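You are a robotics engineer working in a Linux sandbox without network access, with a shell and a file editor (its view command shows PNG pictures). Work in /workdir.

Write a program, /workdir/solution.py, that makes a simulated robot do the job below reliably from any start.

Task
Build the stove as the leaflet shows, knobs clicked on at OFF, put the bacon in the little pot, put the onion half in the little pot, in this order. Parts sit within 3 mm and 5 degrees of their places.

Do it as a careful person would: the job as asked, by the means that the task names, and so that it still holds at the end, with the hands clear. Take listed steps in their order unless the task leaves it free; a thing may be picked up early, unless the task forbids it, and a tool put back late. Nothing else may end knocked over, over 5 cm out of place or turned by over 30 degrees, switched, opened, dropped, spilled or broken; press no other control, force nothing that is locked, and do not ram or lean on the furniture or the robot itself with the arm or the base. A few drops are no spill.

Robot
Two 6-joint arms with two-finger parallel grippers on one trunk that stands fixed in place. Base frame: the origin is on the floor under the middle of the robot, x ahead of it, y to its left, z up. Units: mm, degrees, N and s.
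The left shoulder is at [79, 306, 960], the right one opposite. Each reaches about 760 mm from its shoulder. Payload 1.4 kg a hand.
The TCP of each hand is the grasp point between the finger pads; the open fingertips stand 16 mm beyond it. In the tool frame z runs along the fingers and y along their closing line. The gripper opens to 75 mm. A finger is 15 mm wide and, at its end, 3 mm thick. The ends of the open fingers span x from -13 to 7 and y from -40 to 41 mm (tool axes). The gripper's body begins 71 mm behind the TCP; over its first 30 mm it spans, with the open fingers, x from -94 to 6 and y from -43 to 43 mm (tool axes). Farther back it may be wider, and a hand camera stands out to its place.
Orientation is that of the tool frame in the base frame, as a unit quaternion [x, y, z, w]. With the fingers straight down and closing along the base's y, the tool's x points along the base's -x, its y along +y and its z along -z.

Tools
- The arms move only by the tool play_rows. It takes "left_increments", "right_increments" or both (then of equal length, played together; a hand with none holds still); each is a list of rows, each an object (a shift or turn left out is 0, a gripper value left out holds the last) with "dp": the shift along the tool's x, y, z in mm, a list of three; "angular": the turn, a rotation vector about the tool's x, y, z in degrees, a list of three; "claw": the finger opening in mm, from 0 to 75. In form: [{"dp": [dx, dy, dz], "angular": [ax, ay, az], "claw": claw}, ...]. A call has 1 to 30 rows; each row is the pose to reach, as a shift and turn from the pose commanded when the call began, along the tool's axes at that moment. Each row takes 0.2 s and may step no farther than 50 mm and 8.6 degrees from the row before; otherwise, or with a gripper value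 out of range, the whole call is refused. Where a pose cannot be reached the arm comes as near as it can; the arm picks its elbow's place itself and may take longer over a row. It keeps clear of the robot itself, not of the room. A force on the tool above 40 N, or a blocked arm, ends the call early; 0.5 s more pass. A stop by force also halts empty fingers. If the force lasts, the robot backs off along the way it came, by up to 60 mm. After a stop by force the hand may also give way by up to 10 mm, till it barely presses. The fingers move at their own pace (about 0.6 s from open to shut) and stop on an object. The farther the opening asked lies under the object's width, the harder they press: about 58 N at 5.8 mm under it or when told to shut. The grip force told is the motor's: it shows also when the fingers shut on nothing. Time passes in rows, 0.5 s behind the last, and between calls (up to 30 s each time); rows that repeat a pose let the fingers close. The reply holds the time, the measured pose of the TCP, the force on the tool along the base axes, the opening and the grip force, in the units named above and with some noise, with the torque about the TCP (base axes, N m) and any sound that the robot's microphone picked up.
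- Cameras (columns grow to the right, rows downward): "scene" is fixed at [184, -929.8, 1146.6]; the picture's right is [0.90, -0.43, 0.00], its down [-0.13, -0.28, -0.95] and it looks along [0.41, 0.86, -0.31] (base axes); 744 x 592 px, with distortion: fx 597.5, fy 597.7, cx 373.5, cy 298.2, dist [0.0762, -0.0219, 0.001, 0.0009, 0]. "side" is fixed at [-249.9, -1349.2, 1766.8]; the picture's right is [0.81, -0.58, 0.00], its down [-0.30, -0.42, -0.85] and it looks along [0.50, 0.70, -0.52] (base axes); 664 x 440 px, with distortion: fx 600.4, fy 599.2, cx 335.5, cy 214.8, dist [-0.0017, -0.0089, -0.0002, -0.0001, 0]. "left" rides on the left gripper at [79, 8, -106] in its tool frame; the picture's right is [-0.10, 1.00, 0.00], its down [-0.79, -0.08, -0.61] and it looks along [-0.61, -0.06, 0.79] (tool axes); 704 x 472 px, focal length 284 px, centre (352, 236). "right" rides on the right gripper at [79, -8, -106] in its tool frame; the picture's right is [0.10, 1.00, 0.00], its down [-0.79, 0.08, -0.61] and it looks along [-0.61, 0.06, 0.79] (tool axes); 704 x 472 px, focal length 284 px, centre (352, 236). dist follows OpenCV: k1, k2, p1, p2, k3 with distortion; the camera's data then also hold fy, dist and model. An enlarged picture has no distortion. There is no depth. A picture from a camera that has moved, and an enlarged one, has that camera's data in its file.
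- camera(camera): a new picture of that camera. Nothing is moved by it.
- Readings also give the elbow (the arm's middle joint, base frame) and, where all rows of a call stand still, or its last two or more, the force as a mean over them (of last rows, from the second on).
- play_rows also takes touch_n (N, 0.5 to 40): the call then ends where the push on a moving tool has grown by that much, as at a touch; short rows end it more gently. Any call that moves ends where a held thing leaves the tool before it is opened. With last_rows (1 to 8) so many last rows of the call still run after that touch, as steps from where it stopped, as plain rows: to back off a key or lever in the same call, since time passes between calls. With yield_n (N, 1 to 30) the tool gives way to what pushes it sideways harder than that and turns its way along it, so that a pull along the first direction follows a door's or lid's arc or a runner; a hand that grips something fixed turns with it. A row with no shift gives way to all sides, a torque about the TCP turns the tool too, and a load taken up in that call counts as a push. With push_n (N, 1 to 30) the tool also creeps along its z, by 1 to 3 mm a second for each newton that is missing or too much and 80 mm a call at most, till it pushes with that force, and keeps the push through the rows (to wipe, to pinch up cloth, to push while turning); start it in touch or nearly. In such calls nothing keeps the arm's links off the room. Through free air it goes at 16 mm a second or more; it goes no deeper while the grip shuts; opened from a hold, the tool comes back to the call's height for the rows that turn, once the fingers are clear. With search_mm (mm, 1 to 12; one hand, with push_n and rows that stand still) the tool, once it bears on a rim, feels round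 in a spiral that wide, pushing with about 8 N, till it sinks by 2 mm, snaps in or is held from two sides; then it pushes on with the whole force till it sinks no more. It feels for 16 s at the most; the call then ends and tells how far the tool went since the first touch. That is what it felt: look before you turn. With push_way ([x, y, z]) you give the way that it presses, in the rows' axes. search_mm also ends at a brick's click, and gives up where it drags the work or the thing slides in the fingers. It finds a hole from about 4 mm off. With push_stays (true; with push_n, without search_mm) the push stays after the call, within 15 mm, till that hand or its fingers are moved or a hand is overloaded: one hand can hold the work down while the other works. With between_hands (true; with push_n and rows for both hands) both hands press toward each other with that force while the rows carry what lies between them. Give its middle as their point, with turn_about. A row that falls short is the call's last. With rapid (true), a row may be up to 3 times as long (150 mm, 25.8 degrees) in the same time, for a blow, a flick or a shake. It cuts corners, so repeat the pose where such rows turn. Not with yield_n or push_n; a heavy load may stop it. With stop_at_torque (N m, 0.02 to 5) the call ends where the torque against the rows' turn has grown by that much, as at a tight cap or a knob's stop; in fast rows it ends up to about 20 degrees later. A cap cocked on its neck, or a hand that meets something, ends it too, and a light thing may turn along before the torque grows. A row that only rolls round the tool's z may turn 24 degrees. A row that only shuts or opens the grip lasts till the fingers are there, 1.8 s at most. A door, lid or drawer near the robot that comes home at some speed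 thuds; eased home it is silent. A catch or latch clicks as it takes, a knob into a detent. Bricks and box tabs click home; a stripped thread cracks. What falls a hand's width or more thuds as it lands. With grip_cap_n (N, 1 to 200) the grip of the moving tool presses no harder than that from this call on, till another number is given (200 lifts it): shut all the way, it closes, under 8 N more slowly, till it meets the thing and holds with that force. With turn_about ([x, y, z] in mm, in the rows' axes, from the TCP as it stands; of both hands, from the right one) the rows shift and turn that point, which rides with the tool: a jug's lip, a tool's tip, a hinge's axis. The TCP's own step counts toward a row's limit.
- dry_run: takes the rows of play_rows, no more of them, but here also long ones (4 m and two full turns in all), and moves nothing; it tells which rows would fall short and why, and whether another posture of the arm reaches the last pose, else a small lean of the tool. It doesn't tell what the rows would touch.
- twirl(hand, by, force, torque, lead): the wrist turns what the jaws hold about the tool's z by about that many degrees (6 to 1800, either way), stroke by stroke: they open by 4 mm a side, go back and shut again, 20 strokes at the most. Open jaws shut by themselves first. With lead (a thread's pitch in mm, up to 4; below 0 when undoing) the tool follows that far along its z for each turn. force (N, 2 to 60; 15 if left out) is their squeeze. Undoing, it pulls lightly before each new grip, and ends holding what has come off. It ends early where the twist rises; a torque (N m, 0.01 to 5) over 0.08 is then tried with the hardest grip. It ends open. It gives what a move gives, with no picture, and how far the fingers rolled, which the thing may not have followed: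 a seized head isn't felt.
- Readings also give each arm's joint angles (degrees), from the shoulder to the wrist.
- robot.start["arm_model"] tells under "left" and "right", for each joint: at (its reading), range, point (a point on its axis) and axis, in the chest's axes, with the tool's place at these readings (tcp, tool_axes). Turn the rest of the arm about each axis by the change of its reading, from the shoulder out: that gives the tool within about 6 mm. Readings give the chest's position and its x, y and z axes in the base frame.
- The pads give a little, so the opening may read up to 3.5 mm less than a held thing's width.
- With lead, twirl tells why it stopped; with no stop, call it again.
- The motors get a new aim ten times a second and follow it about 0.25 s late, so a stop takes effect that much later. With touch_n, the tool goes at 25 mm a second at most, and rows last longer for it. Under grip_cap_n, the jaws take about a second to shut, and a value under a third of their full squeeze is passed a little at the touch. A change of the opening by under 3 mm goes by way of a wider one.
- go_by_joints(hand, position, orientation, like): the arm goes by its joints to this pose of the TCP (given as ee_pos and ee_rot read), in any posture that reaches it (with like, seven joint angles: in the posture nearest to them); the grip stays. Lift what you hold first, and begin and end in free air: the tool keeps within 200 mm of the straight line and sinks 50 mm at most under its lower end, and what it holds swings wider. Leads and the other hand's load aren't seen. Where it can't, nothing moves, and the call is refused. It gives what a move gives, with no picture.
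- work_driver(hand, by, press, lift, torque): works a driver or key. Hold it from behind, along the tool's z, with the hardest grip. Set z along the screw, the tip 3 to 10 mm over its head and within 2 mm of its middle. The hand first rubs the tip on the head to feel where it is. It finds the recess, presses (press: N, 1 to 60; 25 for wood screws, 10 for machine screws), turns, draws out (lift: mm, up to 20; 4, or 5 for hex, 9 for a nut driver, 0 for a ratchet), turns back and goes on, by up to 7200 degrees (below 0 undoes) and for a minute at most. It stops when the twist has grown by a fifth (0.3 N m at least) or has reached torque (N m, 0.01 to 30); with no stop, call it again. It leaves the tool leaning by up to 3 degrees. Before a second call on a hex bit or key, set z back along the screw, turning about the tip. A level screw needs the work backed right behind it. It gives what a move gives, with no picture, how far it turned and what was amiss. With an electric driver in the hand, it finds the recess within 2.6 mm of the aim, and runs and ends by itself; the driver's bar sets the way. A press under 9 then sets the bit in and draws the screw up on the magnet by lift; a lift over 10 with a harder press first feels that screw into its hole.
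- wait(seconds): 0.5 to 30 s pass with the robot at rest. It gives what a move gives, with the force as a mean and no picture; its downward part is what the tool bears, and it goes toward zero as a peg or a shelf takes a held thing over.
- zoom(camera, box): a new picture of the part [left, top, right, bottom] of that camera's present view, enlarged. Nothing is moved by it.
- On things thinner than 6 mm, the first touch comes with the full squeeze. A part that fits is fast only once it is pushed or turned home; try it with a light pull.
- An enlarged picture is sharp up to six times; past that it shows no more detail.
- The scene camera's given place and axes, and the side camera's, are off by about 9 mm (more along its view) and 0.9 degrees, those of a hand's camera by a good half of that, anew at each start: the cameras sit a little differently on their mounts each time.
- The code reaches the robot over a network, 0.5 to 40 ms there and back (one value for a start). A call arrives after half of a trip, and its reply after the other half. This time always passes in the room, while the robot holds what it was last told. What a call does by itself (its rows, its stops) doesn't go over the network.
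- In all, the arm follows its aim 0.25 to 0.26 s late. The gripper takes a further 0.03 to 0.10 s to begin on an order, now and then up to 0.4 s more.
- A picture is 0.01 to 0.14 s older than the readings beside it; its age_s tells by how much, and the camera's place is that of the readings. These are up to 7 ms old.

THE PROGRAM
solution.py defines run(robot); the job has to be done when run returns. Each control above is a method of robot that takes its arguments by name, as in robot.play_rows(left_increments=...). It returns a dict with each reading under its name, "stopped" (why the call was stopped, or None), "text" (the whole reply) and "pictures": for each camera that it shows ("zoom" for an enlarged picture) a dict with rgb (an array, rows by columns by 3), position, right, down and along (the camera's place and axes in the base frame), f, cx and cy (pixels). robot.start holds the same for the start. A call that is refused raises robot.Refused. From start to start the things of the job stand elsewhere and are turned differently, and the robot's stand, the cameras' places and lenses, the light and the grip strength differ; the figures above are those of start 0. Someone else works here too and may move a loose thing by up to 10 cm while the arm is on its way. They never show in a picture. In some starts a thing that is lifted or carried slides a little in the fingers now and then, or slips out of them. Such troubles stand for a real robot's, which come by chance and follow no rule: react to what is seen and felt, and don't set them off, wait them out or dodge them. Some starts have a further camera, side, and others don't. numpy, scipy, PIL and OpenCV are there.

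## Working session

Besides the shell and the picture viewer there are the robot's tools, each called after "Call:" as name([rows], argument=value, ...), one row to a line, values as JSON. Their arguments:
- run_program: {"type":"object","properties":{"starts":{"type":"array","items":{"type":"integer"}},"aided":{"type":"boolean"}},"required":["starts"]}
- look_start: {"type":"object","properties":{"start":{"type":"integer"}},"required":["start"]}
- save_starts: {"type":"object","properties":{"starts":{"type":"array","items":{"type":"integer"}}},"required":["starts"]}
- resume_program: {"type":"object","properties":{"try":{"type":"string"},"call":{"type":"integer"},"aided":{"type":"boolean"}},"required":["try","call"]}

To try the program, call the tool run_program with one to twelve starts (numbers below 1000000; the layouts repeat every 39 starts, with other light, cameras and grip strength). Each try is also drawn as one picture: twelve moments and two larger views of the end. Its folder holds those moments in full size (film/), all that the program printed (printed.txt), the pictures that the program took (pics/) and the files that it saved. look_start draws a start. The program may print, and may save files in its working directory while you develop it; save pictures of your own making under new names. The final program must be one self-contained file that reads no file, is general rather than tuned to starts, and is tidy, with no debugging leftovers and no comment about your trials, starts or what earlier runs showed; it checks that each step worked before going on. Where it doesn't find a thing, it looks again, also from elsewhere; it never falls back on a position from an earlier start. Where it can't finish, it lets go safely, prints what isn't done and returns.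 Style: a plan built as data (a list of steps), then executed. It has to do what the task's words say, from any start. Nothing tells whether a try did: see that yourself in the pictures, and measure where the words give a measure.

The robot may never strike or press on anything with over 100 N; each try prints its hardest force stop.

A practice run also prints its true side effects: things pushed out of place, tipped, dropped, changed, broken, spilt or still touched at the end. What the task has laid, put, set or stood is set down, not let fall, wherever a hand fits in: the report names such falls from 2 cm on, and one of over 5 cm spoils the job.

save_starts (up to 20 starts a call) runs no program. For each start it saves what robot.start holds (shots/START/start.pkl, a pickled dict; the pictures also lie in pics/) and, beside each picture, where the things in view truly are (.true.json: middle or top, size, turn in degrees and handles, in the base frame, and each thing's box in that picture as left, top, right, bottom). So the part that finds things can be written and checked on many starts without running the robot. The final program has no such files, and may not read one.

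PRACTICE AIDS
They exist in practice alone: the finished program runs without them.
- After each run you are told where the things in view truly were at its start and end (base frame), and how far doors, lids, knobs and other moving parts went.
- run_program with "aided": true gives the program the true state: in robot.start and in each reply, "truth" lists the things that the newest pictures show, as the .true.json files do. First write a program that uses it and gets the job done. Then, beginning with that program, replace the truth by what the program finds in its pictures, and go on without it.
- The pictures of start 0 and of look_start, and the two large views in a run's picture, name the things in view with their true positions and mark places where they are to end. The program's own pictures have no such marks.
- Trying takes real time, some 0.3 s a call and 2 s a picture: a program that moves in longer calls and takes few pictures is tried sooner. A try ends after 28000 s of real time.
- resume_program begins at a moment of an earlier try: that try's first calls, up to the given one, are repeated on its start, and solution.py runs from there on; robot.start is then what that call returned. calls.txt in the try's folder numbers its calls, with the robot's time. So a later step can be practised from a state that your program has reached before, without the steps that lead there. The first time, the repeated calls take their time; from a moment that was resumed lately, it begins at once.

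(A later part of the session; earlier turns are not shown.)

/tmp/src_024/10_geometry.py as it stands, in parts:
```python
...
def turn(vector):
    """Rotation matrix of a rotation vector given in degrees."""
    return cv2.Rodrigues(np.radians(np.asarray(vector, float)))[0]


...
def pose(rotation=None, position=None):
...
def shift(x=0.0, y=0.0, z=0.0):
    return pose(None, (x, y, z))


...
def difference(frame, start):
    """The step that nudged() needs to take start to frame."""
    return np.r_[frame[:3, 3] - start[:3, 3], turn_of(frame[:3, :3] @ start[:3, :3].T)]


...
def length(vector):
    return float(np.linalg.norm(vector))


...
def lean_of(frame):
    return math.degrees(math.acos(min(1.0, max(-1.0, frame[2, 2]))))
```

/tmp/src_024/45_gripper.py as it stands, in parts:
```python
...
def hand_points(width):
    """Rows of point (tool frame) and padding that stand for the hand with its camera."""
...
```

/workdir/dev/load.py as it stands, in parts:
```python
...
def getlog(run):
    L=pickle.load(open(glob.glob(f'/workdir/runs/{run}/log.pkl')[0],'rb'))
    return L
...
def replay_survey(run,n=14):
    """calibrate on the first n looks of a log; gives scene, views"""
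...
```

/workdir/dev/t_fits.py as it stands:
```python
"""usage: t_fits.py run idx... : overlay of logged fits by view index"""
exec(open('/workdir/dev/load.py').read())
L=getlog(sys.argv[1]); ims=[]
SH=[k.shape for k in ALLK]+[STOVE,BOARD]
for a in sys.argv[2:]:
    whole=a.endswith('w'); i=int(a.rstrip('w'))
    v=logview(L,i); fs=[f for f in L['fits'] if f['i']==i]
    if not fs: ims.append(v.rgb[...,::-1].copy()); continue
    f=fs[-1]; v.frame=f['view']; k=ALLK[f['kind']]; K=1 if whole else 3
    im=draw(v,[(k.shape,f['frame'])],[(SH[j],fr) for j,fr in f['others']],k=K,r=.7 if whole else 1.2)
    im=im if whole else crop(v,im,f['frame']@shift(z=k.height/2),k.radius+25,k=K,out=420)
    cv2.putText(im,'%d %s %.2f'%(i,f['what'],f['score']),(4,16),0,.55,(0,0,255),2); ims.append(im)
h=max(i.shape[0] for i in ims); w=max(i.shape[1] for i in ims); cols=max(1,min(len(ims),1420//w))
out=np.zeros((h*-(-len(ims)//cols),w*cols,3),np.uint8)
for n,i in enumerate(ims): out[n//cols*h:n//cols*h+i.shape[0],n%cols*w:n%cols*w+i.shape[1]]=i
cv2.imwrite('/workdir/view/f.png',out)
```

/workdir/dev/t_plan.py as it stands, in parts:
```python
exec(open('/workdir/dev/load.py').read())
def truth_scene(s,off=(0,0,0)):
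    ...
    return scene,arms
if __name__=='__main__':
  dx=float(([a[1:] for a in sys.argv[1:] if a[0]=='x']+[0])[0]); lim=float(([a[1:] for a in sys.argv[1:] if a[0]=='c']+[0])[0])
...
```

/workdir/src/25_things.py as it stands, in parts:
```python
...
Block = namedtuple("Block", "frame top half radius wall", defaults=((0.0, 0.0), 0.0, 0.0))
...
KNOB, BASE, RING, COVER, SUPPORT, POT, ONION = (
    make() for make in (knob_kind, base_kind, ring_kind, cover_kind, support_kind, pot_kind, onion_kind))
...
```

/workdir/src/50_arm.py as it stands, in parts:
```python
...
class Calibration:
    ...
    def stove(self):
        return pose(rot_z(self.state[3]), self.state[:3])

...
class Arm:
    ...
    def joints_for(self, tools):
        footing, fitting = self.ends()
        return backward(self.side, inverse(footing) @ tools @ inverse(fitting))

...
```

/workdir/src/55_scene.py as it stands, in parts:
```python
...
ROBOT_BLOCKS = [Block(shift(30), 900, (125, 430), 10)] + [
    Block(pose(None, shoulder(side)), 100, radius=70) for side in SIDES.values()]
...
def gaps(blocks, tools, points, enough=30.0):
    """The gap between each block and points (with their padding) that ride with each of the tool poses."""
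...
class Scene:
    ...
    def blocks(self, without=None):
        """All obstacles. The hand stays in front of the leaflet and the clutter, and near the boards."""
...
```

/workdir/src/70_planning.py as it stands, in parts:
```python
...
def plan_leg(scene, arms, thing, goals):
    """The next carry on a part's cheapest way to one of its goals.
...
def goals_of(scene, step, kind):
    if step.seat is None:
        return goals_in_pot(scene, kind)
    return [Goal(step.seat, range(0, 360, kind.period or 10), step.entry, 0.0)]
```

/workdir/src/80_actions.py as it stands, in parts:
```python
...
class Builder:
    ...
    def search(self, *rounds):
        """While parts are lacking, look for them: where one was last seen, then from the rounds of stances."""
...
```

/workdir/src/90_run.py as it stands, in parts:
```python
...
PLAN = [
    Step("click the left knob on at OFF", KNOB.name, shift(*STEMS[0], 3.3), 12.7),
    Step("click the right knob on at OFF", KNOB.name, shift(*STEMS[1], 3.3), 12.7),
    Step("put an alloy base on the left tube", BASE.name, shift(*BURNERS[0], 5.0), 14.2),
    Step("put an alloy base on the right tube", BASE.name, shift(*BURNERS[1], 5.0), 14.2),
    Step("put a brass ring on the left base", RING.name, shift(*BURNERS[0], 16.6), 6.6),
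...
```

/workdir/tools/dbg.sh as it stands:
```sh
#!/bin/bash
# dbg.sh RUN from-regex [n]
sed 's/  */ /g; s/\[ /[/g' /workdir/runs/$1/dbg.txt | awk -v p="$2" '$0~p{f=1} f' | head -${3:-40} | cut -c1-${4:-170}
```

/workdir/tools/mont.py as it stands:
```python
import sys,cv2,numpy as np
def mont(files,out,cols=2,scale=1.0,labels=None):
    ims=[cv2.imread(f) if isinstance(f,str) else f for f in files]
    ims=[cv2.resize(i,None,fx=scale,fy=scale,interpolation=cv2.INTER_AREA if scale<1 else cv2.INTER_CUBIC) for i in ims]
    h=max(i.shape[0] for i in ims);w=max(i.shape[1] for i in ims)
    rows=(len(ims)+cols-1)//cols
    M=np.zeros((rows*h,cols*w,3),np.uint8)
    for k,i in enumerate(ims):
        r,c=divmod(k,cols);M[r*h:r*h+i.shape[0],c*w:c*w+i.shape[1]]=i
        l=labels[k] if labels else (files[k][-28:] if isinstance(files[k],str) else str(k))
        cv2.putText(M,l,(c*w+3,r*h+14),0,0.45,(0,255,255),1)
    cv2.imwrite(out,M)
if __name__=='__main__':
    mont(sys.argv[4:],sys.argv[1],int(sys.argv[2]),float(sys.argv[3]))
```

```bash
cd /workdir && export OMP_NUM_THREADS=1 OPENBLAS_NUM_THREADS=1 && cat > dev/t_x.py <<'E'
exec(open('/workdir/dev/load.py').read())
exec(open('/workdir/dev/t_plan.py').read().split("if __name__")[0].split('\n',1)[1])
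L=getlog('025_start2')
sc,V=replay_survey('025_start2'); arms=[V[0].arm,V[-1].arm]
ts,_=truth_scene(2,(-15,7,3)); sc.boards=[shift(370,498,747),shift(386,-132,747)]; sc.loose=[t for t in ts.loose]
for t in sc.loose: t.frame=shift(z=4)@t.frame
f=[f for f in L['fits'] if f['i']==20][0]
kn=min([t for t in sc.loose if t.kind is KNOB],key=lambda t:t.frame[0,3]); print(kn.frame,f['frame']); kn.frame=f['frame']
for top,x in ((900,125),(860,125),(860,120)):
    ROBOT_BLOCKS[0]=Block(shift(30),top,(x,430),10)
    leg=plan_leg(sc,arms,kn,goals_of(sc,PLAN[1],KNOB)); bl=sc.blocks(kn); a=kn.frame@leg.hold; b=sc.stove@leg.landing@leg.hold
    print(top,x,leg.cost,leg.arm.hand,leg.final,'tilt',180-lean_of(leg.hold),lean_of(leg.landing),leg.arm.joints_for(a),leg.arm.joints_for(b))
    for T in (a,b):
        g=gaps(bl,T[None],hand_points(40))[:,0]; print('   ',[(i,round(v,1)) for i,v in enumerate(g) if v<10])
E
python dev/t_x.py
```

```text
[[   0.49   -0.79   -0.36  221.84]
 [   0.85    0.53    0.   -110.  ]
 [   0.19   -0.3     0.93  754.4 ]
 [   0.      0.      0.      1.  ]] [[   0.46   -0.71   -0.53  228.07]
 [   0.83    0.56   -0.03 -107.38]
 [   0.31   -0.42    0.85  752.  ]
 [   0.      0.      0.      1.  ]]
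900 125 270.6497566766939 right False tilt 44.99999999999997 19.999999999999993 [ 35.22  31.71 121.45  36.    78.63  36.65] [34.15 53.91 82.82 64.99 75.69 31.46]
    [(0, np.float64(-8.9)), (12, np.float64(6.9)), (18, np.float64(-0.1))]
    [(18, np.float64(9.0)), (44, np.float64(7.0))]
860 125 15.024795412274782 left True tilt 35.99999999999997 0.0 [ 61.29  39.84 102.34  26.31  82.08  84.47] [-6.85 61.74 61.6  78.64 60.22 51.42]
    [(0, np.float64(6.4)), (12, np.float64(6.7)), (18, np.float64(4.2))]
    [(3, np.float64(9.8))]
860 120 15.024795412274782 left True tilt 35.99999999999997 0.0 [ 61.29  39.84 102.34  26.31  82.08  84.47] [-6.85 61.74 61.6  78.64 60.22 51.42]
    [(0, np.float64(6.4)), (12, np.float64(6.7)), (18, np.float64(4.2))]
    [(3, np.float64(9.8))]
```

```bash
cd /workdir && cat runs/025_start6/printed.txt; sed 's/  */ /g; s/\[ /[/g' runs/025_start6/dbg.txt | grep -B14 -A3 TROUBLE | cut -c1-175 | head -100
```

```text
the knob did not click
the black cover does not sit right
the right arm did not get there: stopped in row 23 (right hand): the arm was blocked; the commanded pose is now the measured one
the right arm did not get there: stopped in row 14 (right hand): the held thing left the tool; the commanded pose is now the measured one
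 leg knob left 7.52 tilt 41.00 final True [41.08 66.47 57.92 17.06 75.57 -15.72] [21.32 31.26 112.02 0.73 109.44 24.39]
 inspect #16 knob 0.80 216 [0.17 2.66 -1.62 0.56 0.23 1.93] lean 0.55 z 749.02
 leg knob left 5.21 tilt 41.00 final True [41.22 66.32 58.37 16.97 77.07 -14.25] [21.32 31.26 112.02 0.73 109.44 24.39]
 take miss [0.24 1.12 -0.12 0.05 0.16 0.3 ]
 gripped 30.80 32 52.00 [0.47 1.34 -0.43 0.11 0.14 0.43]
 in hand #17 knob 0.54 112 [0.81 0.67 2.86 -1.99 10.76 -1.49] lean 10.66 z 827.50
 stove 0.76 573.00 [-0.27 -0.41 -0.51 0.13 0.12 0.06]
 line up [0. 1.13 0. 0.05 0.32 0. ]
 line up [0. 1.11 0. 0.04 0.13 0. ]
 lowered [0.58 2.09 1.72 0.65 -0.28 0.69] (-2.70 0.40 4.60)
 lowered [0.52 1.88 0.69 0.67 -0.23 0.66] (-5.60 3.20 6.60)
 push 6 [-1.23 -0.2 -0.87 0.15 0.25 -0.12] (0.40 -0.60 3.80)
 push 9 [-1.86 -0.98 -1.69 0.14 0.42 -0.29] (0.40 -0.50 5.50)
 push 11 [-2.12 -0.88 -2.19 0.04 0.56 -0.37] (3.60 -0.70 7.10)
TROUBLE the knob did not click
 line up [0. 1.14 0. -0.47 -0.3 0. ]
 line up [0. 1.14 0. 0.17 0.2 0. ]
 lowered [-0.15 -0.74 0.56 -0.55 0.03 -0.06] (-1.40 1.80 3.30)
--
 stove 0.51 1263.40 [0.5 -3.87 -1.59 -0.33 0.23 -0.2 ]
 line up [0. 0.7 0. 0.24 -0.68 0. ]
 line up [0. 0.73 0. -0.16 -0.03 0. ]
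 lowered [-0.49 -0.37 2.69 0.51 0.47 0.5 ] (-5.30 -1.30 1.20)
 lowered [1.14 0.94 -0.19 0.64 0.44 0.59] (-8.70 -3.70 0.90)
 stove 0.54 857.90 [-0.35 0.44 1.85 -0.4 -0.14 0.34]
 check #41 black cover 0.81 115 [-0.37 2.17 -1.21 0.24 0.2 -0. ] lean 0.31 z 816.79
 TRUE black cover [0. 2.] z 823.00 yaw 0.00 tilt 0
 stove 0.63 1225.50 [0.48 0.42 0.83 0.03 -0.25 0. ]
 check #42 black cover 0.84 93 [0.16 2.55 -0.09 -0.84 0.02 0. ] lean 0.84 z 817.85
 TRUE black cover [-0. 2.] z 823.00 yaw 0.00 tilt 0
 stove 0.62 976.80 [0.07 0.49 1.05 0.17 -0.15 0.12]
 check #43 black cover 0.89 116 [-2.18 3.35 -1.21 -0.16 -0.55 -0. ] lean 0.58 z 816.68
 TRUE black cover [0. 2.] z 823.00 yaw 0.00 tilt 0
TROUBLE the black cover does not sit right
STEP put a black cover on the right ring 512.45
 leg black cover left 6.55 tilt 41.00 final True [25.15 55.68 63.89 20.21 92.21 4.11] [25.7 55.09 64.66 20.1 93. 4.17]
 inspect #44 black cover 0.77 115 [-2.26 -1.62 1.8 0.53 -0.2 -0. ] lean 0.04 z 818.48
--
 line up [0. 0.64 0. -0.77 -0.57 0. ]
 line up [0. 0.62 0. -0.53 -0.5 0. ]
 line up [0. 0.61 0. -0.16 -0.19 0. ]
 lowered [-1.31 0.35 -0.31 -0.1 0.46 -0.1 ] (-5.20 1.40 -1.00)
 stove 0.58 696.70 [-0.75 -0.58 0.77 -0.15 -0.07 -0.03]
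 check #52 pan support 0.70 407 [-0.75 -0. 0.13 0.24 -0.18 -0.07] lean 0.30 z 794.55
 TRUE pan support [-1. 0.] z 817.00 yaw 0.00 tilt 0
STEP put the little pot on the right support 716.56
 leg little pot right 6.43 tilt 47.00 final True [9.55 42.73 99.1 -7.48 82.35 -7.53] [36.69 54.15 55.57 24.15 87.99 -1.95]
 inspect #53 little pot 0.67 265 [-3.51 1. -1.73 1.31 -0.48 179.35] lean 0.75 z 750.03
 leg little pot right 4.07 tilt 47.00 final True [9.88 42.71 99.14 -6.96 83.02 -6.81] [36.69 54.15 55.57 24.15 87.99 -1.95]
 take miss [0.63 -0.08 0.39 0.12 -0.04 -0.16]
 gripped 5.10 3.50 51.80 [1.3 0.19 0.58 -0.18 -0.3 -0.15]
 REPLY stopped in row 23 (right hand): the arm was blocked; the commanded pose is now the measured one (stopped in row 23 (right hand): the arm was blocked; the commanded pose
TROUBLE the right arm did not get there: stopped in row 23 (right hand): the arm was blocked; the commanded pose is now the measured one
 line up [0. 0.89 0. 1.12 0.58 0. ]
 line up [0. 0.94 0. 0.49 0.25 0. ]
 line up [0. 0.94 0. 0.46 0.13 0. ]
 line up [0. 0.95 0. 0.36 0.04 0. ]
 lowered [2.72 0.17 3.08 0.19 -0.24 -1.17] (-6.00 -1.80 -1.80)
 lowered [4. 0.1 2.62 0.14 -0.33 -1.23] (-6.40 -0.50 -2.60)
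STEP put the little pot on the right support 793.94
 leg little pot right 7.28 tilt 53.00 final True [-4.63 47.32 93.83 -11.53 71.99 -14.35] [23.98 54.63 58.35 15.89 77.82 -9.66]
 inspect #54 little pot 0.65 292 [-4.34 4.13 -6.15 -0.42 1.05 -3.23] lean 0.69 z 749.62
 leg little pot right 5.69 tilt 53.00 final True [-3.38 46.68 96.13 -12.91 75.79 -11.79] [23.98 54.63 58.35 15.89 77.82 -9.66]
 take miss [0.27 -0.29 0.72 0.11 0.06 -0.52]
 gripped 5.10 3.50 51.80 [1.08 -0.18 0.36 0.5 -0.08 -0.97]
 REPLY stopped in row 14 (right hand): the held thing left the tool; the commanded pose is now the measured one (stopped in row 14 (right hand): the held thing left the tool; 
TROUBLE the right arm did not get there: stopped in row 14 (right hand): the held thing left the tool; the commanded pose is now the measured one
STEP put the little pot on the right support 815.31
candidate little pot [633.13 -264.93 749.99] 0.28 0.63 [625.91 -254.89 751.56] 0.45 -113.99
candidate little pot [528.13 -239.93 749.99] 0.15 0.11 [513.31 -232.76 749.93] 0.19 89.81
```

```bash
cd /workdir && export OMP_NUM_THREADS=1 OPENBLAS_NUM_THREADS=1 && cat > dev/t_block.py <<'E'
exec(open('/workdir/dev/load.py').read())
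for run in sys.argv[1:]:
    L=getlog(run)
    for n,(name,kw,rep) in enumerate(L['calls']):
        if rep['stopped']:
            h='left' if 'left_increments' in kw else 'right'
            rows=kw.get(h+'_increments'); prev=[c[2] for c in L['calls'][:n] if h+'_ee_pos' in c[2]][-1]
            print(run,n,rep['stopped'][:70],'from',prev[h+'_ee_pos'],'to',rep[h+'_ee_pos'],rep[h+'_joint angles'],rep[h+'_wrist_force'],rep[h+'_width'])
            if rows:
                dp=np.array([r['dp'] for r in rows]); an=np.array([r['angular'] for r in rows])
                print('   steps',np.linalg.norm(np.diff(np.vstack([0*dp[0],dp]),axis=0),axis=1).round().astype(int).tolist()); print('   turns',np.linalg.norm(np.diff(np.vstack([0*an[0],an]),axis=0),axis=1).round().astype(int).tolist())
E
python dev/t_block.py 025_start6 025_start0 025_start1 025_start5 025_start16 024_start0 024_start1 024_start2 024_start3 024_start4 024_start5; python dev/t_fits.py 025_start6 16 17 18 19
```

```text
025_start6 247 stopped in row 23 (right hand): the arm was blocked; the commanded pos from [599.0, -185.7, 814.3] to [556.9, 93.0, 916.9] [37.5, 54.1, 0.0, 50.4, 27.9, 86.4, -1.1] [1.0, 1.0, -0.9] 4.8
   steps [47, 47, 16, 19, 19, 19, 19, 19, 16, 5, 35, 36, 43, 43, 43, 43, 38, 26, 8, 13, 10, 46, 0]
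   turns [6, 6, 0, 0, 0, 0, 0, 0, 0, 0, 4, 3, 3, 3, 3, 3, 2, 2, 1, 0, 0, 4, 0]
025_start6 268 stopped in row 14 (right hand): the held thing left the tool; the comm from [636.5, -296.9, 814.6] to [654.0, -286.4, 987.8] [-2.6, 31.8, 0.0, 82.3, 4.6, 73.4, -9.2] [5.0, -0.4, 0.0] 0.2
   steps [42, 43, 22, 17, 17, 17, 17, 17, 17, 14, 5, 38, 35, 42, 42, 42, 42, 42, 35, 12, 12, 9, 3, 0]
   turns [5, 5, 1, 0, 0, 0, 0, 0, 0, 0, 0, 4, 3, 4, 3, 3, 3, 3, 3, 1, 0, 0, 0, 0]
025_start0 85 stopped in row 2 (right hand): the arm was blocked; the commanded pose from [550.5, 24.5, 811.5] to [552.0, 25.1, 812.6] [40.4, 53.1, 0.0, 78.7, 2.8, 120.8, 21.9] [-0.2, -0.4, -0.5] 30.3
   steps [19, 0]
   turns [3, 0]
024_start0 85 stopped in row 2 (right hand): the arm was blocked; the commanded pose from [550.6, 24.7, 811.6] to [552.4, 24.9, 812.8] [39.8, 52.2, 0.0, 80.5, 0.8, 118.8, 22.3] [0.8, -0.1, -0.4] 30.2
   steps [20, 0]
   turns [4, 0]
024_start1 210 stopped in row 11 (right hand): the held thing left the tool; the comm from [604.3, -241.6, 796.7] to [617.9, -245.5, 952.5] [11.7, 49.7, 0.0, 45.2, 54.9, 120.2, 38.5] [0.3, 0.4, 0.3] 0.2
   steps [40, 14, 17, 17, 17, 17, 17, 22, 9, 3, 16, 23, 28, 28, 28, 28, 30, 27, 27, 27, 27, 28, 23, 8, 4, 35, 3, 0]
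   turns [4, 0, 0, 0, 0, 0, 0, 4, 0, 0, 4, 6, 8, 8, 8, 8, 8, 8, 8, 8, 8, 8, 7, 2, 0, 5, 0, 0]
024_start2 81 stopped in row 3 (left hand): the force on the tool passed its limit a from [606.9, 158.3, 1019.9] to [600.2, 161.5, 989.1] [13.2, 51.0, 0.0, 32.5, 63.6, 90.7, 18.3] [6.4, -1.5, 0.4] 74.7
   steps [0, 0, 5, 17, 21, 19, 27, 20, 8, 3, 25, 3, 4, 3, 3, 4, 5, 7, 10, 14, 46, 15, 5, 0]
   turns [0, 0, 1, 2, 3, 2, 3, 2, 1, 0, 3, 0, 0, 0, 0, 0, 0, 0, 0, 0, 3, 0, 0, 0]
024_start2 83 stopped in row 6 (left hand): the force on the tool passed its limit a from [601.7, 160.9, 990.4] to [588.6, 164.1, 959.0] [13.1, 52.3, 0.0, 35.3, 64.7, 90.6, 18.3] [2.4, 0.0, -0.5] 74.7
   steps [8, 14, 2, 2, 2, 1, 1, 46, 21, 6, 0, 0, 0, 0]
   turns [1, 2, 0, 0, 0, 0, 0, 5, 4, 1, 0, 0, 0, 0]
024_start2 85 stopped in row 7 (left hand): the force on the tool passed its limit a from [587.8, 164.5, 958.0] to [588.5, 164.4, 934.7] [13.1, 54.9, 0.0, 35.6, 64.5, 90.6, 18.3] [5.7, -2.1, 0.6] 74.7
   steps [7, 14, 2, 2, 2, 1, 3, 36, 8, 16, 5, 0, 0, 0, 0]
   turns [0, 2, 0, 0, 0, 0, 0, 4, 1, 2, 1, 0, 0, 0, 0]
024_start2 87 stopped in row 8 (left hand): the force on the tool passed its limit a from [588.0, 164.5, 935.0] to [586.3, 165.0, 914.5] [13.1, 56.6, 0.0, 36.5, 64.0, 90.6, 18.3] [7.3, -2.3, 1.5] 74.7
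   steps [8, 14, 3, 2, 2, 3, 3, 3, 36, 17, 5, 0, 0, 0, 0]
   turns [0, 2, 0, 0, 0, 0, 0, 0, 4, 2, 1, 0, 0, 0, 0]
024_start2 89 stopped in row 8 (left hand): the force on the tool passed its limit a from [584.7, 165.1, 918.2] to [585.7, 165.0, 904.8] [13.1, 57.5, 0.0, 36.8, 63.7, 90.6, 18.3] [-3.5, 1.2, -3.1] 74.7
   steps [12, 14, 3, 3, 3, 2, 2, 2, 2, 36, 10, 5, 0, 0, 0, 0]
   turns [0, 2, 0, 0, 0, 0, 0, 0, 0, 4, 1, 0, 0, 0, 0, 0]
024_start2 91 stopped in row 7 (left hand): the force on the tool passed its limit a from [585.7, 165.2, 908.9] to [581.7, 166.1, 893.5] [13.1, 58.4, 0.0, 37.3, 64.1, 90.6, 18.3] [2.5, -0.1, -1.1] 74.7
   steps [12, 13, 3, 3, 3, 3, 2, 2, 36, 16, 5, 0, 0, 0, 0]
   turns [0, 2, 0, 0, 0, 0, 0, 0, 4, 2, 1, 0, 0, 0, 0]
024_start2 93 stopped in row 8 (left hand): the force on the tool passed its limit a from [583.0, 166.0, 895.8] to [584.5, 165.4, 884.0] [13.1, 60.0, 0.0, 36.5, 63.6, 90.6, 18.3] [0.7, 1.0, -2.4] 74.7
   steps [10, 12, 4, 3, 3, 2, 2, 2, 3, 48, 5, 0, 0, 0, 0]
   turns [1, 2, 0, 0, 0, 0, 0, 0, 0, 5, 0, 0, 0, 0, 0]
024_start2 95 stopped in row 7 (left hand): the force on the tool passed its limit a from [586.0, 165.1, 886.0] to [579.3, 166.2, 867.9] [13.1, 61.3, 0.0, 37.2, 63.8, 90.5, 18.3] [-2.0, 0.7, -1.6] 74.7
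   steps [10, 13, 4, 3, 3, 2, 2, 2, 3, 48, 6, 0, 0, 0, 0]
   turns [1, 2, 0, 0, 0, 0, 0, 0, 0, 5, 1, 0, 0, 0, 0]
024_start2 97 stopped in row 7 (left hand): the force on the tool passed its limit a from [580.9, 166.0, 868.4] to [579.7, 166.6, 845.7] [13.1, 63.7, 0.0, 37.6, 62.4, 90.5, 18.3] [0.3, -0.5, -1.6] 74.7
   steps [8, 12, 4, 3, 2, 2, 2, 2, 37, 16, 5, 0, 0, 0, 0]
   turns [0, 2, 0, 0, 0, 0, 0, 0, 4, 1, 0, 0, 0, 0, 0]
024_start3 216 stopped in row 13 (left hand): the held thing left the tool; the comma from [595.4, -39.3, 805.5] to [609.4, -52.4, 929.3] [32.3, 61.7, 0.0, 33.9, 36.0, 87.6, -3.9] [2.0, -1.4, 0.9] 0.0
   steps [27, 27, 28, 28, 15, 18, 16, 11, 9, 44, 5, 4, 3, 2, 2, 2, 2, 2, 1, 1, 1, 45, 15, 5, 0, 0, 0]
   turns [3, 3, 3, 3, 0, 0, 0, 0, 0, 4, 0, 0, 0, 0, 0, 0, 0, 0, 0, 0, 0, 3, 1, 0, 0, 0, 0]
024_start4 92 stopped in row 11 (left hand): the held thing left the tool; the comma from [559.5, 453.1, 769.3] to [567.2, 443.4, 864.9] [-16.2, 45.4, 0.0, 69.1, 38.3, 87.3, -5.9] [5.1, 1.6, -0.7] 0.0
   steps [46, 13, 16, 16, 16, 16, 14, 4, 31, 40, 48, 40, 13, 11, 9, 3, 0]
   turns [4, 0, 0, 0, 0, 0, 0, 0, 3, 3, 3, 3, 1, 0, 0, 0, 0]
024_start5 236 stopped in row 29 (left hand): the arm was blocked; the commanded pose from [540.0, -195.2, 823.3] to [531.6, -181.6, 944.4] [48.1, 65.4, 0.0, 26.8, 34.1, 103.4, 11.9] [0.0, -0.1, -4.0] 4.7
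   steps [27, 27, 27, 28, 15, 17, 15, 9, 6, 6, 5, 26, 26, 2, 2, 2, 2, 1, 1, 1, 32, 32, 5, 14, 23, 0, 0, 0, 2]
   turns [3, 3, 3, 3, 0, 0, 1, 0, 0, 0, 0, 2, 2, 0, 0, 0, 0, 0, 0, 0, 3, 3, 1, 1, 3, 0, 0, 0, 0]
024_start5 237 stopped in row 9 (left hand): the arm was blocked; the commanded pose  from [531.6, -181.6, 944.4] to [522.2, -176.4, 963.5] [48.2, 60.4, 0.0, 32.0, 33.9, 102.5, 12.7] [-0.1, 0.6, -3.9] 4.7
   steps [29, 29, 37, 6, 2, 0, 0, 0, 0]
   turns [4, 4, 3, 1, 0, 0, 0, 0, 0]
```

View /workdir/view/f.png

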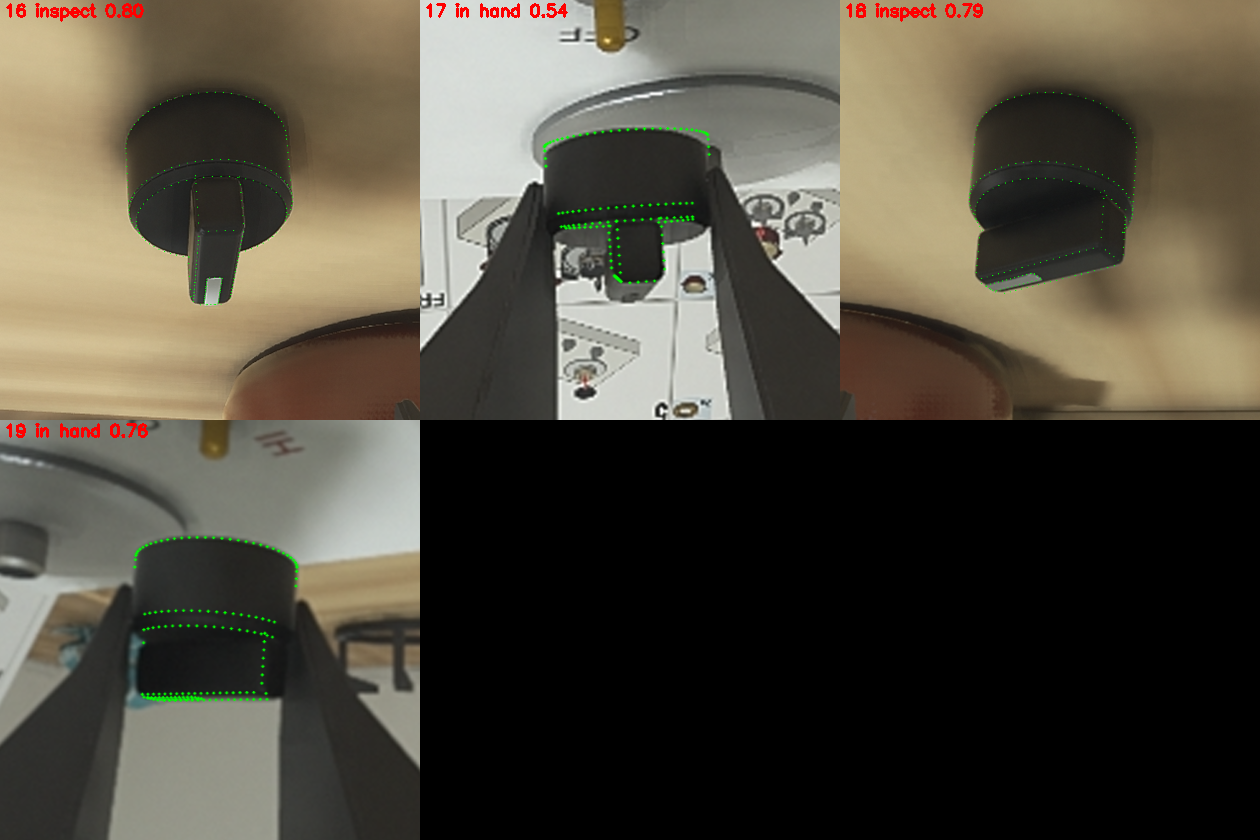

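```bash
cd /workdir && export OMP_NUM_THREADS=1 OPENBLAS_NUM_THREADS=1 && cat dev/t_hand.py; cat > dev/t_lead.py <<'E'
exec(open('/workdir/dev/load.py').read())
out=[]
for run in [r.split('/')[-1] for r in sorted(glob.glob('/workdir/runs/02[2345]_*'))]:
    try: L=getlog(run)
    except Exception: continue
    cmd={}
    for n,(name,kw,rep) in enumerate(L['calls']):
        if name=='go_by_joints': h=kw['hand']; cmd[h]=pose(Rotation.from_quat(kw['orientation']).as_matrix(),kw['position']); continue
        if name!='play_rows': continue
        h='left' if 'left_increments' in kw else 'right'; rows=kw[h+'_increments']
        got=pose(Rotation.from_quat(rep[h+'_ee_rot']).as_matrix(),rep[h+'_ee_pos'])
        k=len(rows)-1
        if rep['stopped']: k=int(re.search(r'row (\d+)',rep['stopped']).group(1))-1
        c=cmd[h]@pose(turn(rows[k]['angular']),rows[k]['dp']); d=difference(c,got)
        if not rep['stopped'] or 'blocked' in rep['stopped']: out.append((length(d[:3]),length(d[3:]),bool(rep['stopped']),run,n,d,rep[h+'_wrist_force']))
        cmd[h]=got if rep['stopped'] else c
for o in sorted(out,key=lambda o:-o[0])[:22]: print('%.1f %.1f'%o[:2],*o[2:])
print('by angle')
for o in sorted(out,key=lambda o:-o[1])[:8]: print('%.1f %.1f'%o[:2],*o[2:])
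print('blocked')
for o in out:
    if o[2]: print('%.1f %.1f'%o[:2],*o[2:])
E
python dev/t_lead.py
```

```text
exec(open('/workdir/dev/load.py').read())
for run in sys.argv[1:]:
    L=getlog(run)
    for f in L['fits']:
        if f['what']=='in hand':
            v=logview(L,f['i']); v.frame=f['view']; tool=v.frame@inverse(v.l['mount']); k=ALLK[f['kind']]; t0=time.time()
            grip=inverse(tool)@f['expected']; fit=fit_in_hand(v,k,tool,grip)
            d=difference(fit.frame,f['frame'])
            if k is POT or length(d[:3])>.6 or length(d[3:5])>1.5 or fit.score<.55: print(run,f['i'],k.name,'old %.2f new %.2f'%(f['score'],fit.score),'n %d'%fit.count,'moved',difference(inverse(tool)@fit.frame@inverse(grip),HOME),'vs old',d[:3],'%.1fs'%(time.time()-t0))
110.4 15.9 True 024_start5 236 [ 23.28  -7.12 107.71  -9.21 -12.98   0.91] [0.0, -0.1, -4.0]
100.3 17.5 True 024_start0 85 [-52.99 -35.86 -77.26  -9.86  14.35   1.56] [0.8, -0.1, -0.4]
97.9 15.2 True 025_start6 247 [ 28.61   7.2   93.38   7.07 -13.43  -1.26] [1.0, 1.0, -0.9]
94.8 14.5 False 024_start0 361 [ 26.51   7.02  90.77   5.21 -13.46   0.92] [7.8, 5.4, -6.9]
93.3 14.7 False 025_start0 443 [ 23.78  11.94  89.47   4.36 -14.02   0.67] [9.4, 4.4, -5.8]
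90.8 15.9 True 025_start0 85 [-47.57 -32.33 -70.32  -8.84  13.14   1.45] [-0.2, -0.4, -0.5]
90.7 14.2 False 025_start0 416 [ 25.21   7.45  86.82   4.72 -13.33   0.92] [7.7, 4.6, -5.7]
87.4 13.6 False 025_start0 393 [ 22.88  11.66  83.5    5.4  -12.44  -0.16] [10.4, 5.1, -5.4]
86.5 13.9 False 025_start0 441 [ 24.43   6.97  82.66   4.67 -13.     1.17] [9.0, 5.0, -5.4]
85.5 12.1 True 024_start5 237 [ 19.    -7.2   83.05  -6.47 -10.09   1.32] [-0.1, 0.6, -3.9]
83.5 14.0 False 025_start6 282 [ 21.66  12.9   79.65   5.7  -12.74   1.13] [9.1, 5.9, -4.9]
82.8 11.5 False 024_start3 225 [15.27 -5.75 81.22 -6.41 -9.49  0.26] [2.3, -2.0, -7.7]
82.7 12.1 False 024_start3 188 [ 20.5   -6.93  79.79  -6.57 -10.17  -0.22] [6.4, -6.9, -7.0]
79.4 13.0 False 025_start6 280 [ 21.55   9.02  75.92   6.   -11.55   0.19] [10.0, 5.8, -4.3]
78.9 13.3 False 024_start0 84 [-40.88 -26.57 -62.    -7.12  11.12   1.33] [1.7, 0.5, 6.1]
78.2 13.0 False 024_start0 359 [ 20.59  10.45  74.74   4.84 -12.11  -0.31] [8.7, 4.5, -5.6]
78.2 16.6 False 024_start2 80 [-76.93  13.67  -1.7    3.04  16.29  -0.02] [-17.0, 3.9, -15.0]
76.2 12.8 False 025_start0 444 [ 26.54  12.41  70.37   4.62 -11.89   0.57] [1.5, 1.0, -5.0]
76.2 12.9 False 024_start0 362 [ 29.35   9.11  69.71   4.38 -12.16  -0.32] [-0.3, -0.1, -5.5]
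75.6 12.9 False 024_start0 363 [ 27.52  11.53  69.5    4.62 -12.01   0.24] [-1.4, -0.4, -5.4]
75.3 12.8 False 025_start0 421 [ 28.34   9.76  69.07   4.31 -12.04  -0.26] [-3.1, -2.9, -7.1]
75.3 12.8 False 025_start0 420 [ 27.33  13.03  68.89   4.67 -11.94   0.36] [-0.5, -0.2, -5.6]
by angle
100.3 17.5 True 024_start0 85 [-52.99 -35.86 -77.26  -9.86  14.35   1.56] [0.8, -0.1, -0.4]
78.2 16.6 False 024_start2 80 [-76.93  13.67  -1.7    3.04  16.29  -0.02] [-17.0, 3.9, -15.0]
110.4 15.9 True 024_start5 236 [ 23.28  -7.12 107.71  -9.21 -12.98   0.91] [0.0, -0.1, -4.0]
90.8 15.9 True 025_start0 85 [-47.57 -32.33 -70.32  -8.84  13.14   1.45] [-0.2, -0.4, -0.5]
97.9 15.2 True 025_start6 247 [ 28.61   7.2   93.38   7.07 -13.43  -1.26] [1.0, 1.0, -0.9]
64.5 14.8 False 024_start2 34 [-51.6  -37.33 -10.43  -8.22  12.29  -1.15] [-5.9, -2.5, -7.5]
93.3 14.7 False 025_start0 443 [ 23.78  11.94  89.47   4.36 -14.02   0.67] [9.4, 4.4, -5.8]
94.8 14.5 False 024_start0 361 [ 26.51   7.02  90.77   5.21 -13.46   0.92] [7.8, 5.4, -6.9]
blocked
100.3 17.5 True 024_start0 85 [-52.99 -35.86 -77.26  -9.86  14.35   1.56] [0.8, -0.1, -0.4]
110.4 15.9 True 024_start5 236 [ 23.28  -7.12 107.71  -9.21 -12.98   0.91] [0.0, -0.1, -4.0]
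85.5 12.1 True 024_start5 237 [ 19.    -7.2   83.05  -6.47 -10.09   1.32] [-0.1, 0.6, -3.9]
90.8 15.9 True 025_start0 85 [-47.57 -32.33 -70.32  -8.84  13.14   1.45] [-0.2, -0.4, -0.5]
97.9 15.2 True 025_start6 247 [ 28.61   7.2   93.38   7.07 -13.43  -1.26] [1.0, 1.0, -0.9]
```

```bash
cd /workdir && tools/dbg.sh 025_start0 "STEP click the right" 32 165; echo ...; tools/dbg.sh 025_start0 "STEP put a brass ring on the right" 62 165
```

```text
STEP click the right knob on at OFF 252.13
 leg knob right 12.85 tilt 37.00 final True [-3.75 64.93 56.69 68.12 53.84 -105.52] [36.71 65.08 47.49 36.49 109.62 29.18]
 inspect #21 knob 0.80 217 [-1.67 0.91 -0.12 -0.07 0.11 -1.04] lean 0.33 z 749.88
 leg knob right 10.33 tilt 41.00 final True [-4.99 66.04 55.85 69.51 50.13 -106.61] [37.41 61.06 57.09 27.39 111.93 28.48]
 take miss [0.5 -1.01 -2.14 -0.29 -0.05 0.24]
 take miss [-0.14 -0.36 -0.91 -0.06 0.1 0.2 ]
 gripped 30.30 32 58.00 [-0.01 -0.28 0.59 -0.03 0.03 0.23]
 in hand #22 knob 0.59 110 [1.4 0.3 1.23 -0.48 13.02 -0.13] lean 13.05 z 828.31
 stove 0.67 756.50 [-0.11 -0.41 -1.03 -0.1 0.11 -0.13]
 line up [0. 0.64 0. 0.22 -0.04 0. ]
 line up [0. 0.63 0. 0.46 -0.04 0. ]
 line up [0. 0.64 0. -0.42 -0.05 0. ]
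 line up [0. 0.63 0. 0.81 -0.05 0. ]
 lowered [1.44 -0.15 2.27 0.03 -0.42 -0.02] (-1.50 -2.80 3.50)
 lowered [1.85 -0.51 1.78 -0.06 -0.5 -0.15] (-4.90 -4.40 4.90)
 push 6 [-1.08 -0.19 -1.51 -0.05 0.26 0.17] (3.50 2.30 3.90)
 push 9 [-1.74 -0.29 -2.35 -0.11 0.44 0.31] (3.20 -0.40 5.90)
 REPLY stopped in row 2 (right hand): the arm was blocked; the commanded pose is now the measured one (stopped in row 2 (right hand): the arm was blocked; the comman
TROUBLE the right arm did not get there: stopped in row 2 (right hand): the arm was blocked; the commanded pose is now the measured one
 line up [0. 1.61 0. 0.01 -0.87 0. ]
 line up [0. 1.87 0. 0.14 -0.98 0. ]
 line up [0. 2.27 0. 0.13 -0.47 0. ]
 line up [0. 2.64 0. 0.13 -0.05 0. ]
 lowered [-0.8 0.36 0.84 0.54 3.32 -3.62] (-3.20 0.70 2.70)
STEP click the right knob on at OFF 354.25
 leg knob right 17.04 tilt 8.00 final False [6.19 62.6 58.18 57.54 82.96 -47.53] [34.77 56.69 71.62 47.87 96.09 54.49]
 inspect #23 knob 0.81 220 [0.43 -1.47 -1.19 -0.55 -2.83 0.66] lean 0.26 z 749.79
 leg knob right 14.99 tilt 8.00 final False [6.37 59.18 65.04 51.41 83.78 -48.07] [34.77 56.69 71.62 47.87 96.09 54.49]
 take miss [0.71 -0.48 -0.01 -0.14 -0.24 0.14]
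 gripped 30.80 32 58.60 [0.72 -0.51 -0.4 -0.15 -0.25 0.18]
 in hand #24 knob 0.67 148 [-0.34 0.24 0.35 -0.3 0.52 -1.53] lean 0.79 z 760.62
 stove 0.65 369.30 [2.13 1.63 0.39 0.26 -0.17 -0.22]
...
STEP put a brass ring on the right base 627.08
 leg brass ring right 24.80 tilt 8.00 final False [29.4 61.87 61.27 49.86 90.27 9.38] [9.4 60.67 62.16 50.06 89.7 -0.64]
 inspect #44 brass ring 0.77 277 [0.44 -0.58 1.4 -0.64 -0.16 0. ] lean 0.32 z 743.40
 leg brass ring right 20.75 tilt 8.00 final False [29.57 62.18 60.81 50.18 90.92 9.45] [9.4 60.85 62.29 49.75 89.7 -0.64]
 take miss [0.66 0.09 -0.1 0.1 0.12 -0.19]
 gripped 50.80 51 58.10 [1.02 0.15 -0.46 0.08 -0.02 -0.08]
 in hand #45 brass ring 0.73 233 [-0.67 0.18 0.92 0.13 -0.87 -0.02] lean 1.17 z 769.82
 stove 0.59 431.60 [-7.61 -7.23 3.38 0.2 0.37 0.71]
 line up [0. 1.63 0. 0.26 0.01 0. ]
 line up [0. 1.6 0. 0.23 0.04 0. ]
 line up [0. 1.6 0. 0.16 0.06 0. ]
 lowered [0.37 0.42 2.5 0.04 -0.06 0.22] (-1.40 -0.30 3.80)
 lowered [0.9 0.62 2.47 0.02 0.19 0.22] (-8.00 -1.40 3.70)
STEP put a brass ring on the right base 697.92
 leg brass ring right 13.62 tilt 53.00 final True [9.24 39.03 126.45 -37.64 89.04 -0.38] [26.54 67.14 49.92 10.76 93.38 3.19]
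 inspect #46 brass ring 0.72 234 [-2.09 0.27 3.63 -0.01 0.09 0. ] lean 0.09 z 752.85
 leg brass ring right 8.16 tilt 53.00 final True [9.33 38.44 126.92 -37.44 89.11 -0.32] [26.54 67.31 50.07 10.45 93.38 3.19]
 take miss [0.07 0.38 2.04 0.04 -0.39 0.04]
 take miss [0.06 0.15 1.04 -0.02 -0.33 -0.03]
 gripped 50.90 51 57.40 [0.74 -0.32 1.05 -0.14 -0.56 -0.21]
 in hand #47 brass ring 0.56 177 [-1.84 0.31 3.42 -0.39 -0.83 -0.02] lean 0.89 z 841.90
 stove 0.49 1023.90 [-1.62 -0.45 -0.82 -0.08 0.23 0.14]
 line up [0. 0.82 0. 0.06 0. 0. ]
 lowered [1.53 0.83 4.29 0.2 -0.33 0.1 ] (-5.70 -2.10 1.80)
 lowered [1.07 0.63 4.1 0.2 -0.32 0.11] (0.20 0.50 2.70)
 in hand #48 brass ring 0.54 176 [0.25 0.07 -0.33 -0.08 -0.05 -0.23] lean 0.91 z 845.63
 stove 0.50 1024.90 [-0.81 -0.14 0.02 -0.05 0.14 0.11]
 line up [0. 0.82 0. 0.21 -0.31 0. ]
 line up [0. 0.85 0. 0.27 -0.04 0. ]
 line up [0. 0.79 0. -0.25 -0.04 0. ]
 line up [0. 0.81 0. 0.24 -0.03 0. ]
 lowered [1.1 0.47 5.12 0.12 -0.05 -0.13] (0.10 -0.10 1.30)
 lowered [2.06 0.94 3.8 0.23 -0.29 -0.11] (-0.30 -0.60 1.60)
 in hand #49 brass ring 0.56 176 [-0.19 0.05 0.22 -0.1 -0.01 0.22] lean 0.55 z 843.86
 stove 0.49 1027.10 [-0.52 -0.12 -0.04 0.05 0.12 0.09]
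 line up [0. 1.01 0. -0.17 -0.03 0. ]
 lowered [0.69 0.27 5.4 0.06 -0.3 0.15] (-4.70 -2.40 2.60)
 lowered [0.95 0.4 5.28 0.12 -0.43 0.16] (0.20 -0.60 3.10)
 in hand #50 brass ring 0.55 178 [-0.3 -0.1 0.46 0.12 -0.14 0.13] lean 0.68 z 843.96
 stove 0.49 1032.80 [-0.24 0.22 -0.12 -0.02 0.07 0.01]
 line up [0. 0.55 0. -0.15 -0.1 0. ]
 lowered [0.5 -0.1 4.08 -0.02 -0.14 -0. ] (-2.50 -1.70 0.70)
 lowered [0.41 -0.12 3.87 -0.02 -0.15 0. ] (-1.70 -1.50 2.00)
 in hand #51 brass ring 0.56 177 [-0.14 -0.13 0.26 0.2 -0.07 -0.04] lean 0.31 z 844.14
 stove 0.50 1034.80 [-0.35 -0.11 -0.05 0. 0.13 0.07]
 line up [0. 0.82 0. -0.11 0.3 0. ]
 line up [0. 0.82 0. -0.04 -0.19 0. ]
 lowered [0.45 -0.44 6.05 -0.35 -0.29 -0.32] (-1.10 -1.40 1.50)
 lowered [2.01 0.34 4.38 -0.15 -0.68 -0.32] (-2.30 -0.90 1.70)
 in hand #52 brass ring 0.56 177 [0.08 0.08 -0.16 -0.11 0.08 -0.05] lean 0.73 z 844.72
 stove 0.51 1032.10 [-0.6 0.31 0.05 0.01 0.08 0.07]
 line up [0. 0.8 0. -0.14 0.55 0. ]
 line up [0. 0.63 0. -0.2 0.22 0. ]
 line up [0. 0.61 0. -0.15 0.18 0. ]
 lowered [-0.25 0.59 6.01 -0.16 -0.11 -0.17] (-2.70 -1.10 1.10)
 lowered [1.61 1.53 3.36 0.02 -0.47 -0.16] (-5.80 -3.10 2.60)
 stove 0.51 771.80 [0.34 0.02 0.6 0.08 -0.1 0.18]
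 check #53 brass ring 0.66 222 [0.03 0.32 0.56 -0.26 -0.3 -0. ] lean 0.40 z 813.35
 TRUE brass ring [-0. -0.85] z 815.00 yaw 0.00 tilt 0
STEP put a black cover on the left ring 861.86
 leg black cover left 7.49 tilt 44.00 final True [45.15 68.13 55.04 13.58 93.61 4.03] [12.8 58.83 57.24 19.99 86.6 -3.77]
 inspect #54 black cover 0.77 115 [-1.12 0.68 1.58 -0.82 -1.18 0. ] lean 0.77 z 751.47
```

```bash
cd /workdir && export OMP_NUM_THREADS=1 OPENBLAS_NUM_THREADS=1 && python dev/t_fits.py 025_start0 22 46 47 48 52 53; cp view/f.png view/g.png; python dev/t_fits.py 025_start0 47w 53w; python - <<'E'
import cv2,numpy as np
a=cv2.imread('view/g.png'); b=cv2.imread('view/f.png'); b=cv2.resize(b,(a.shape[1],b.shape[0]*a.shape[1]//b.shape[1])); cv2.imwrite('view/f.png',np.vstack([a,b]))
E
```

```text
(no output)
```

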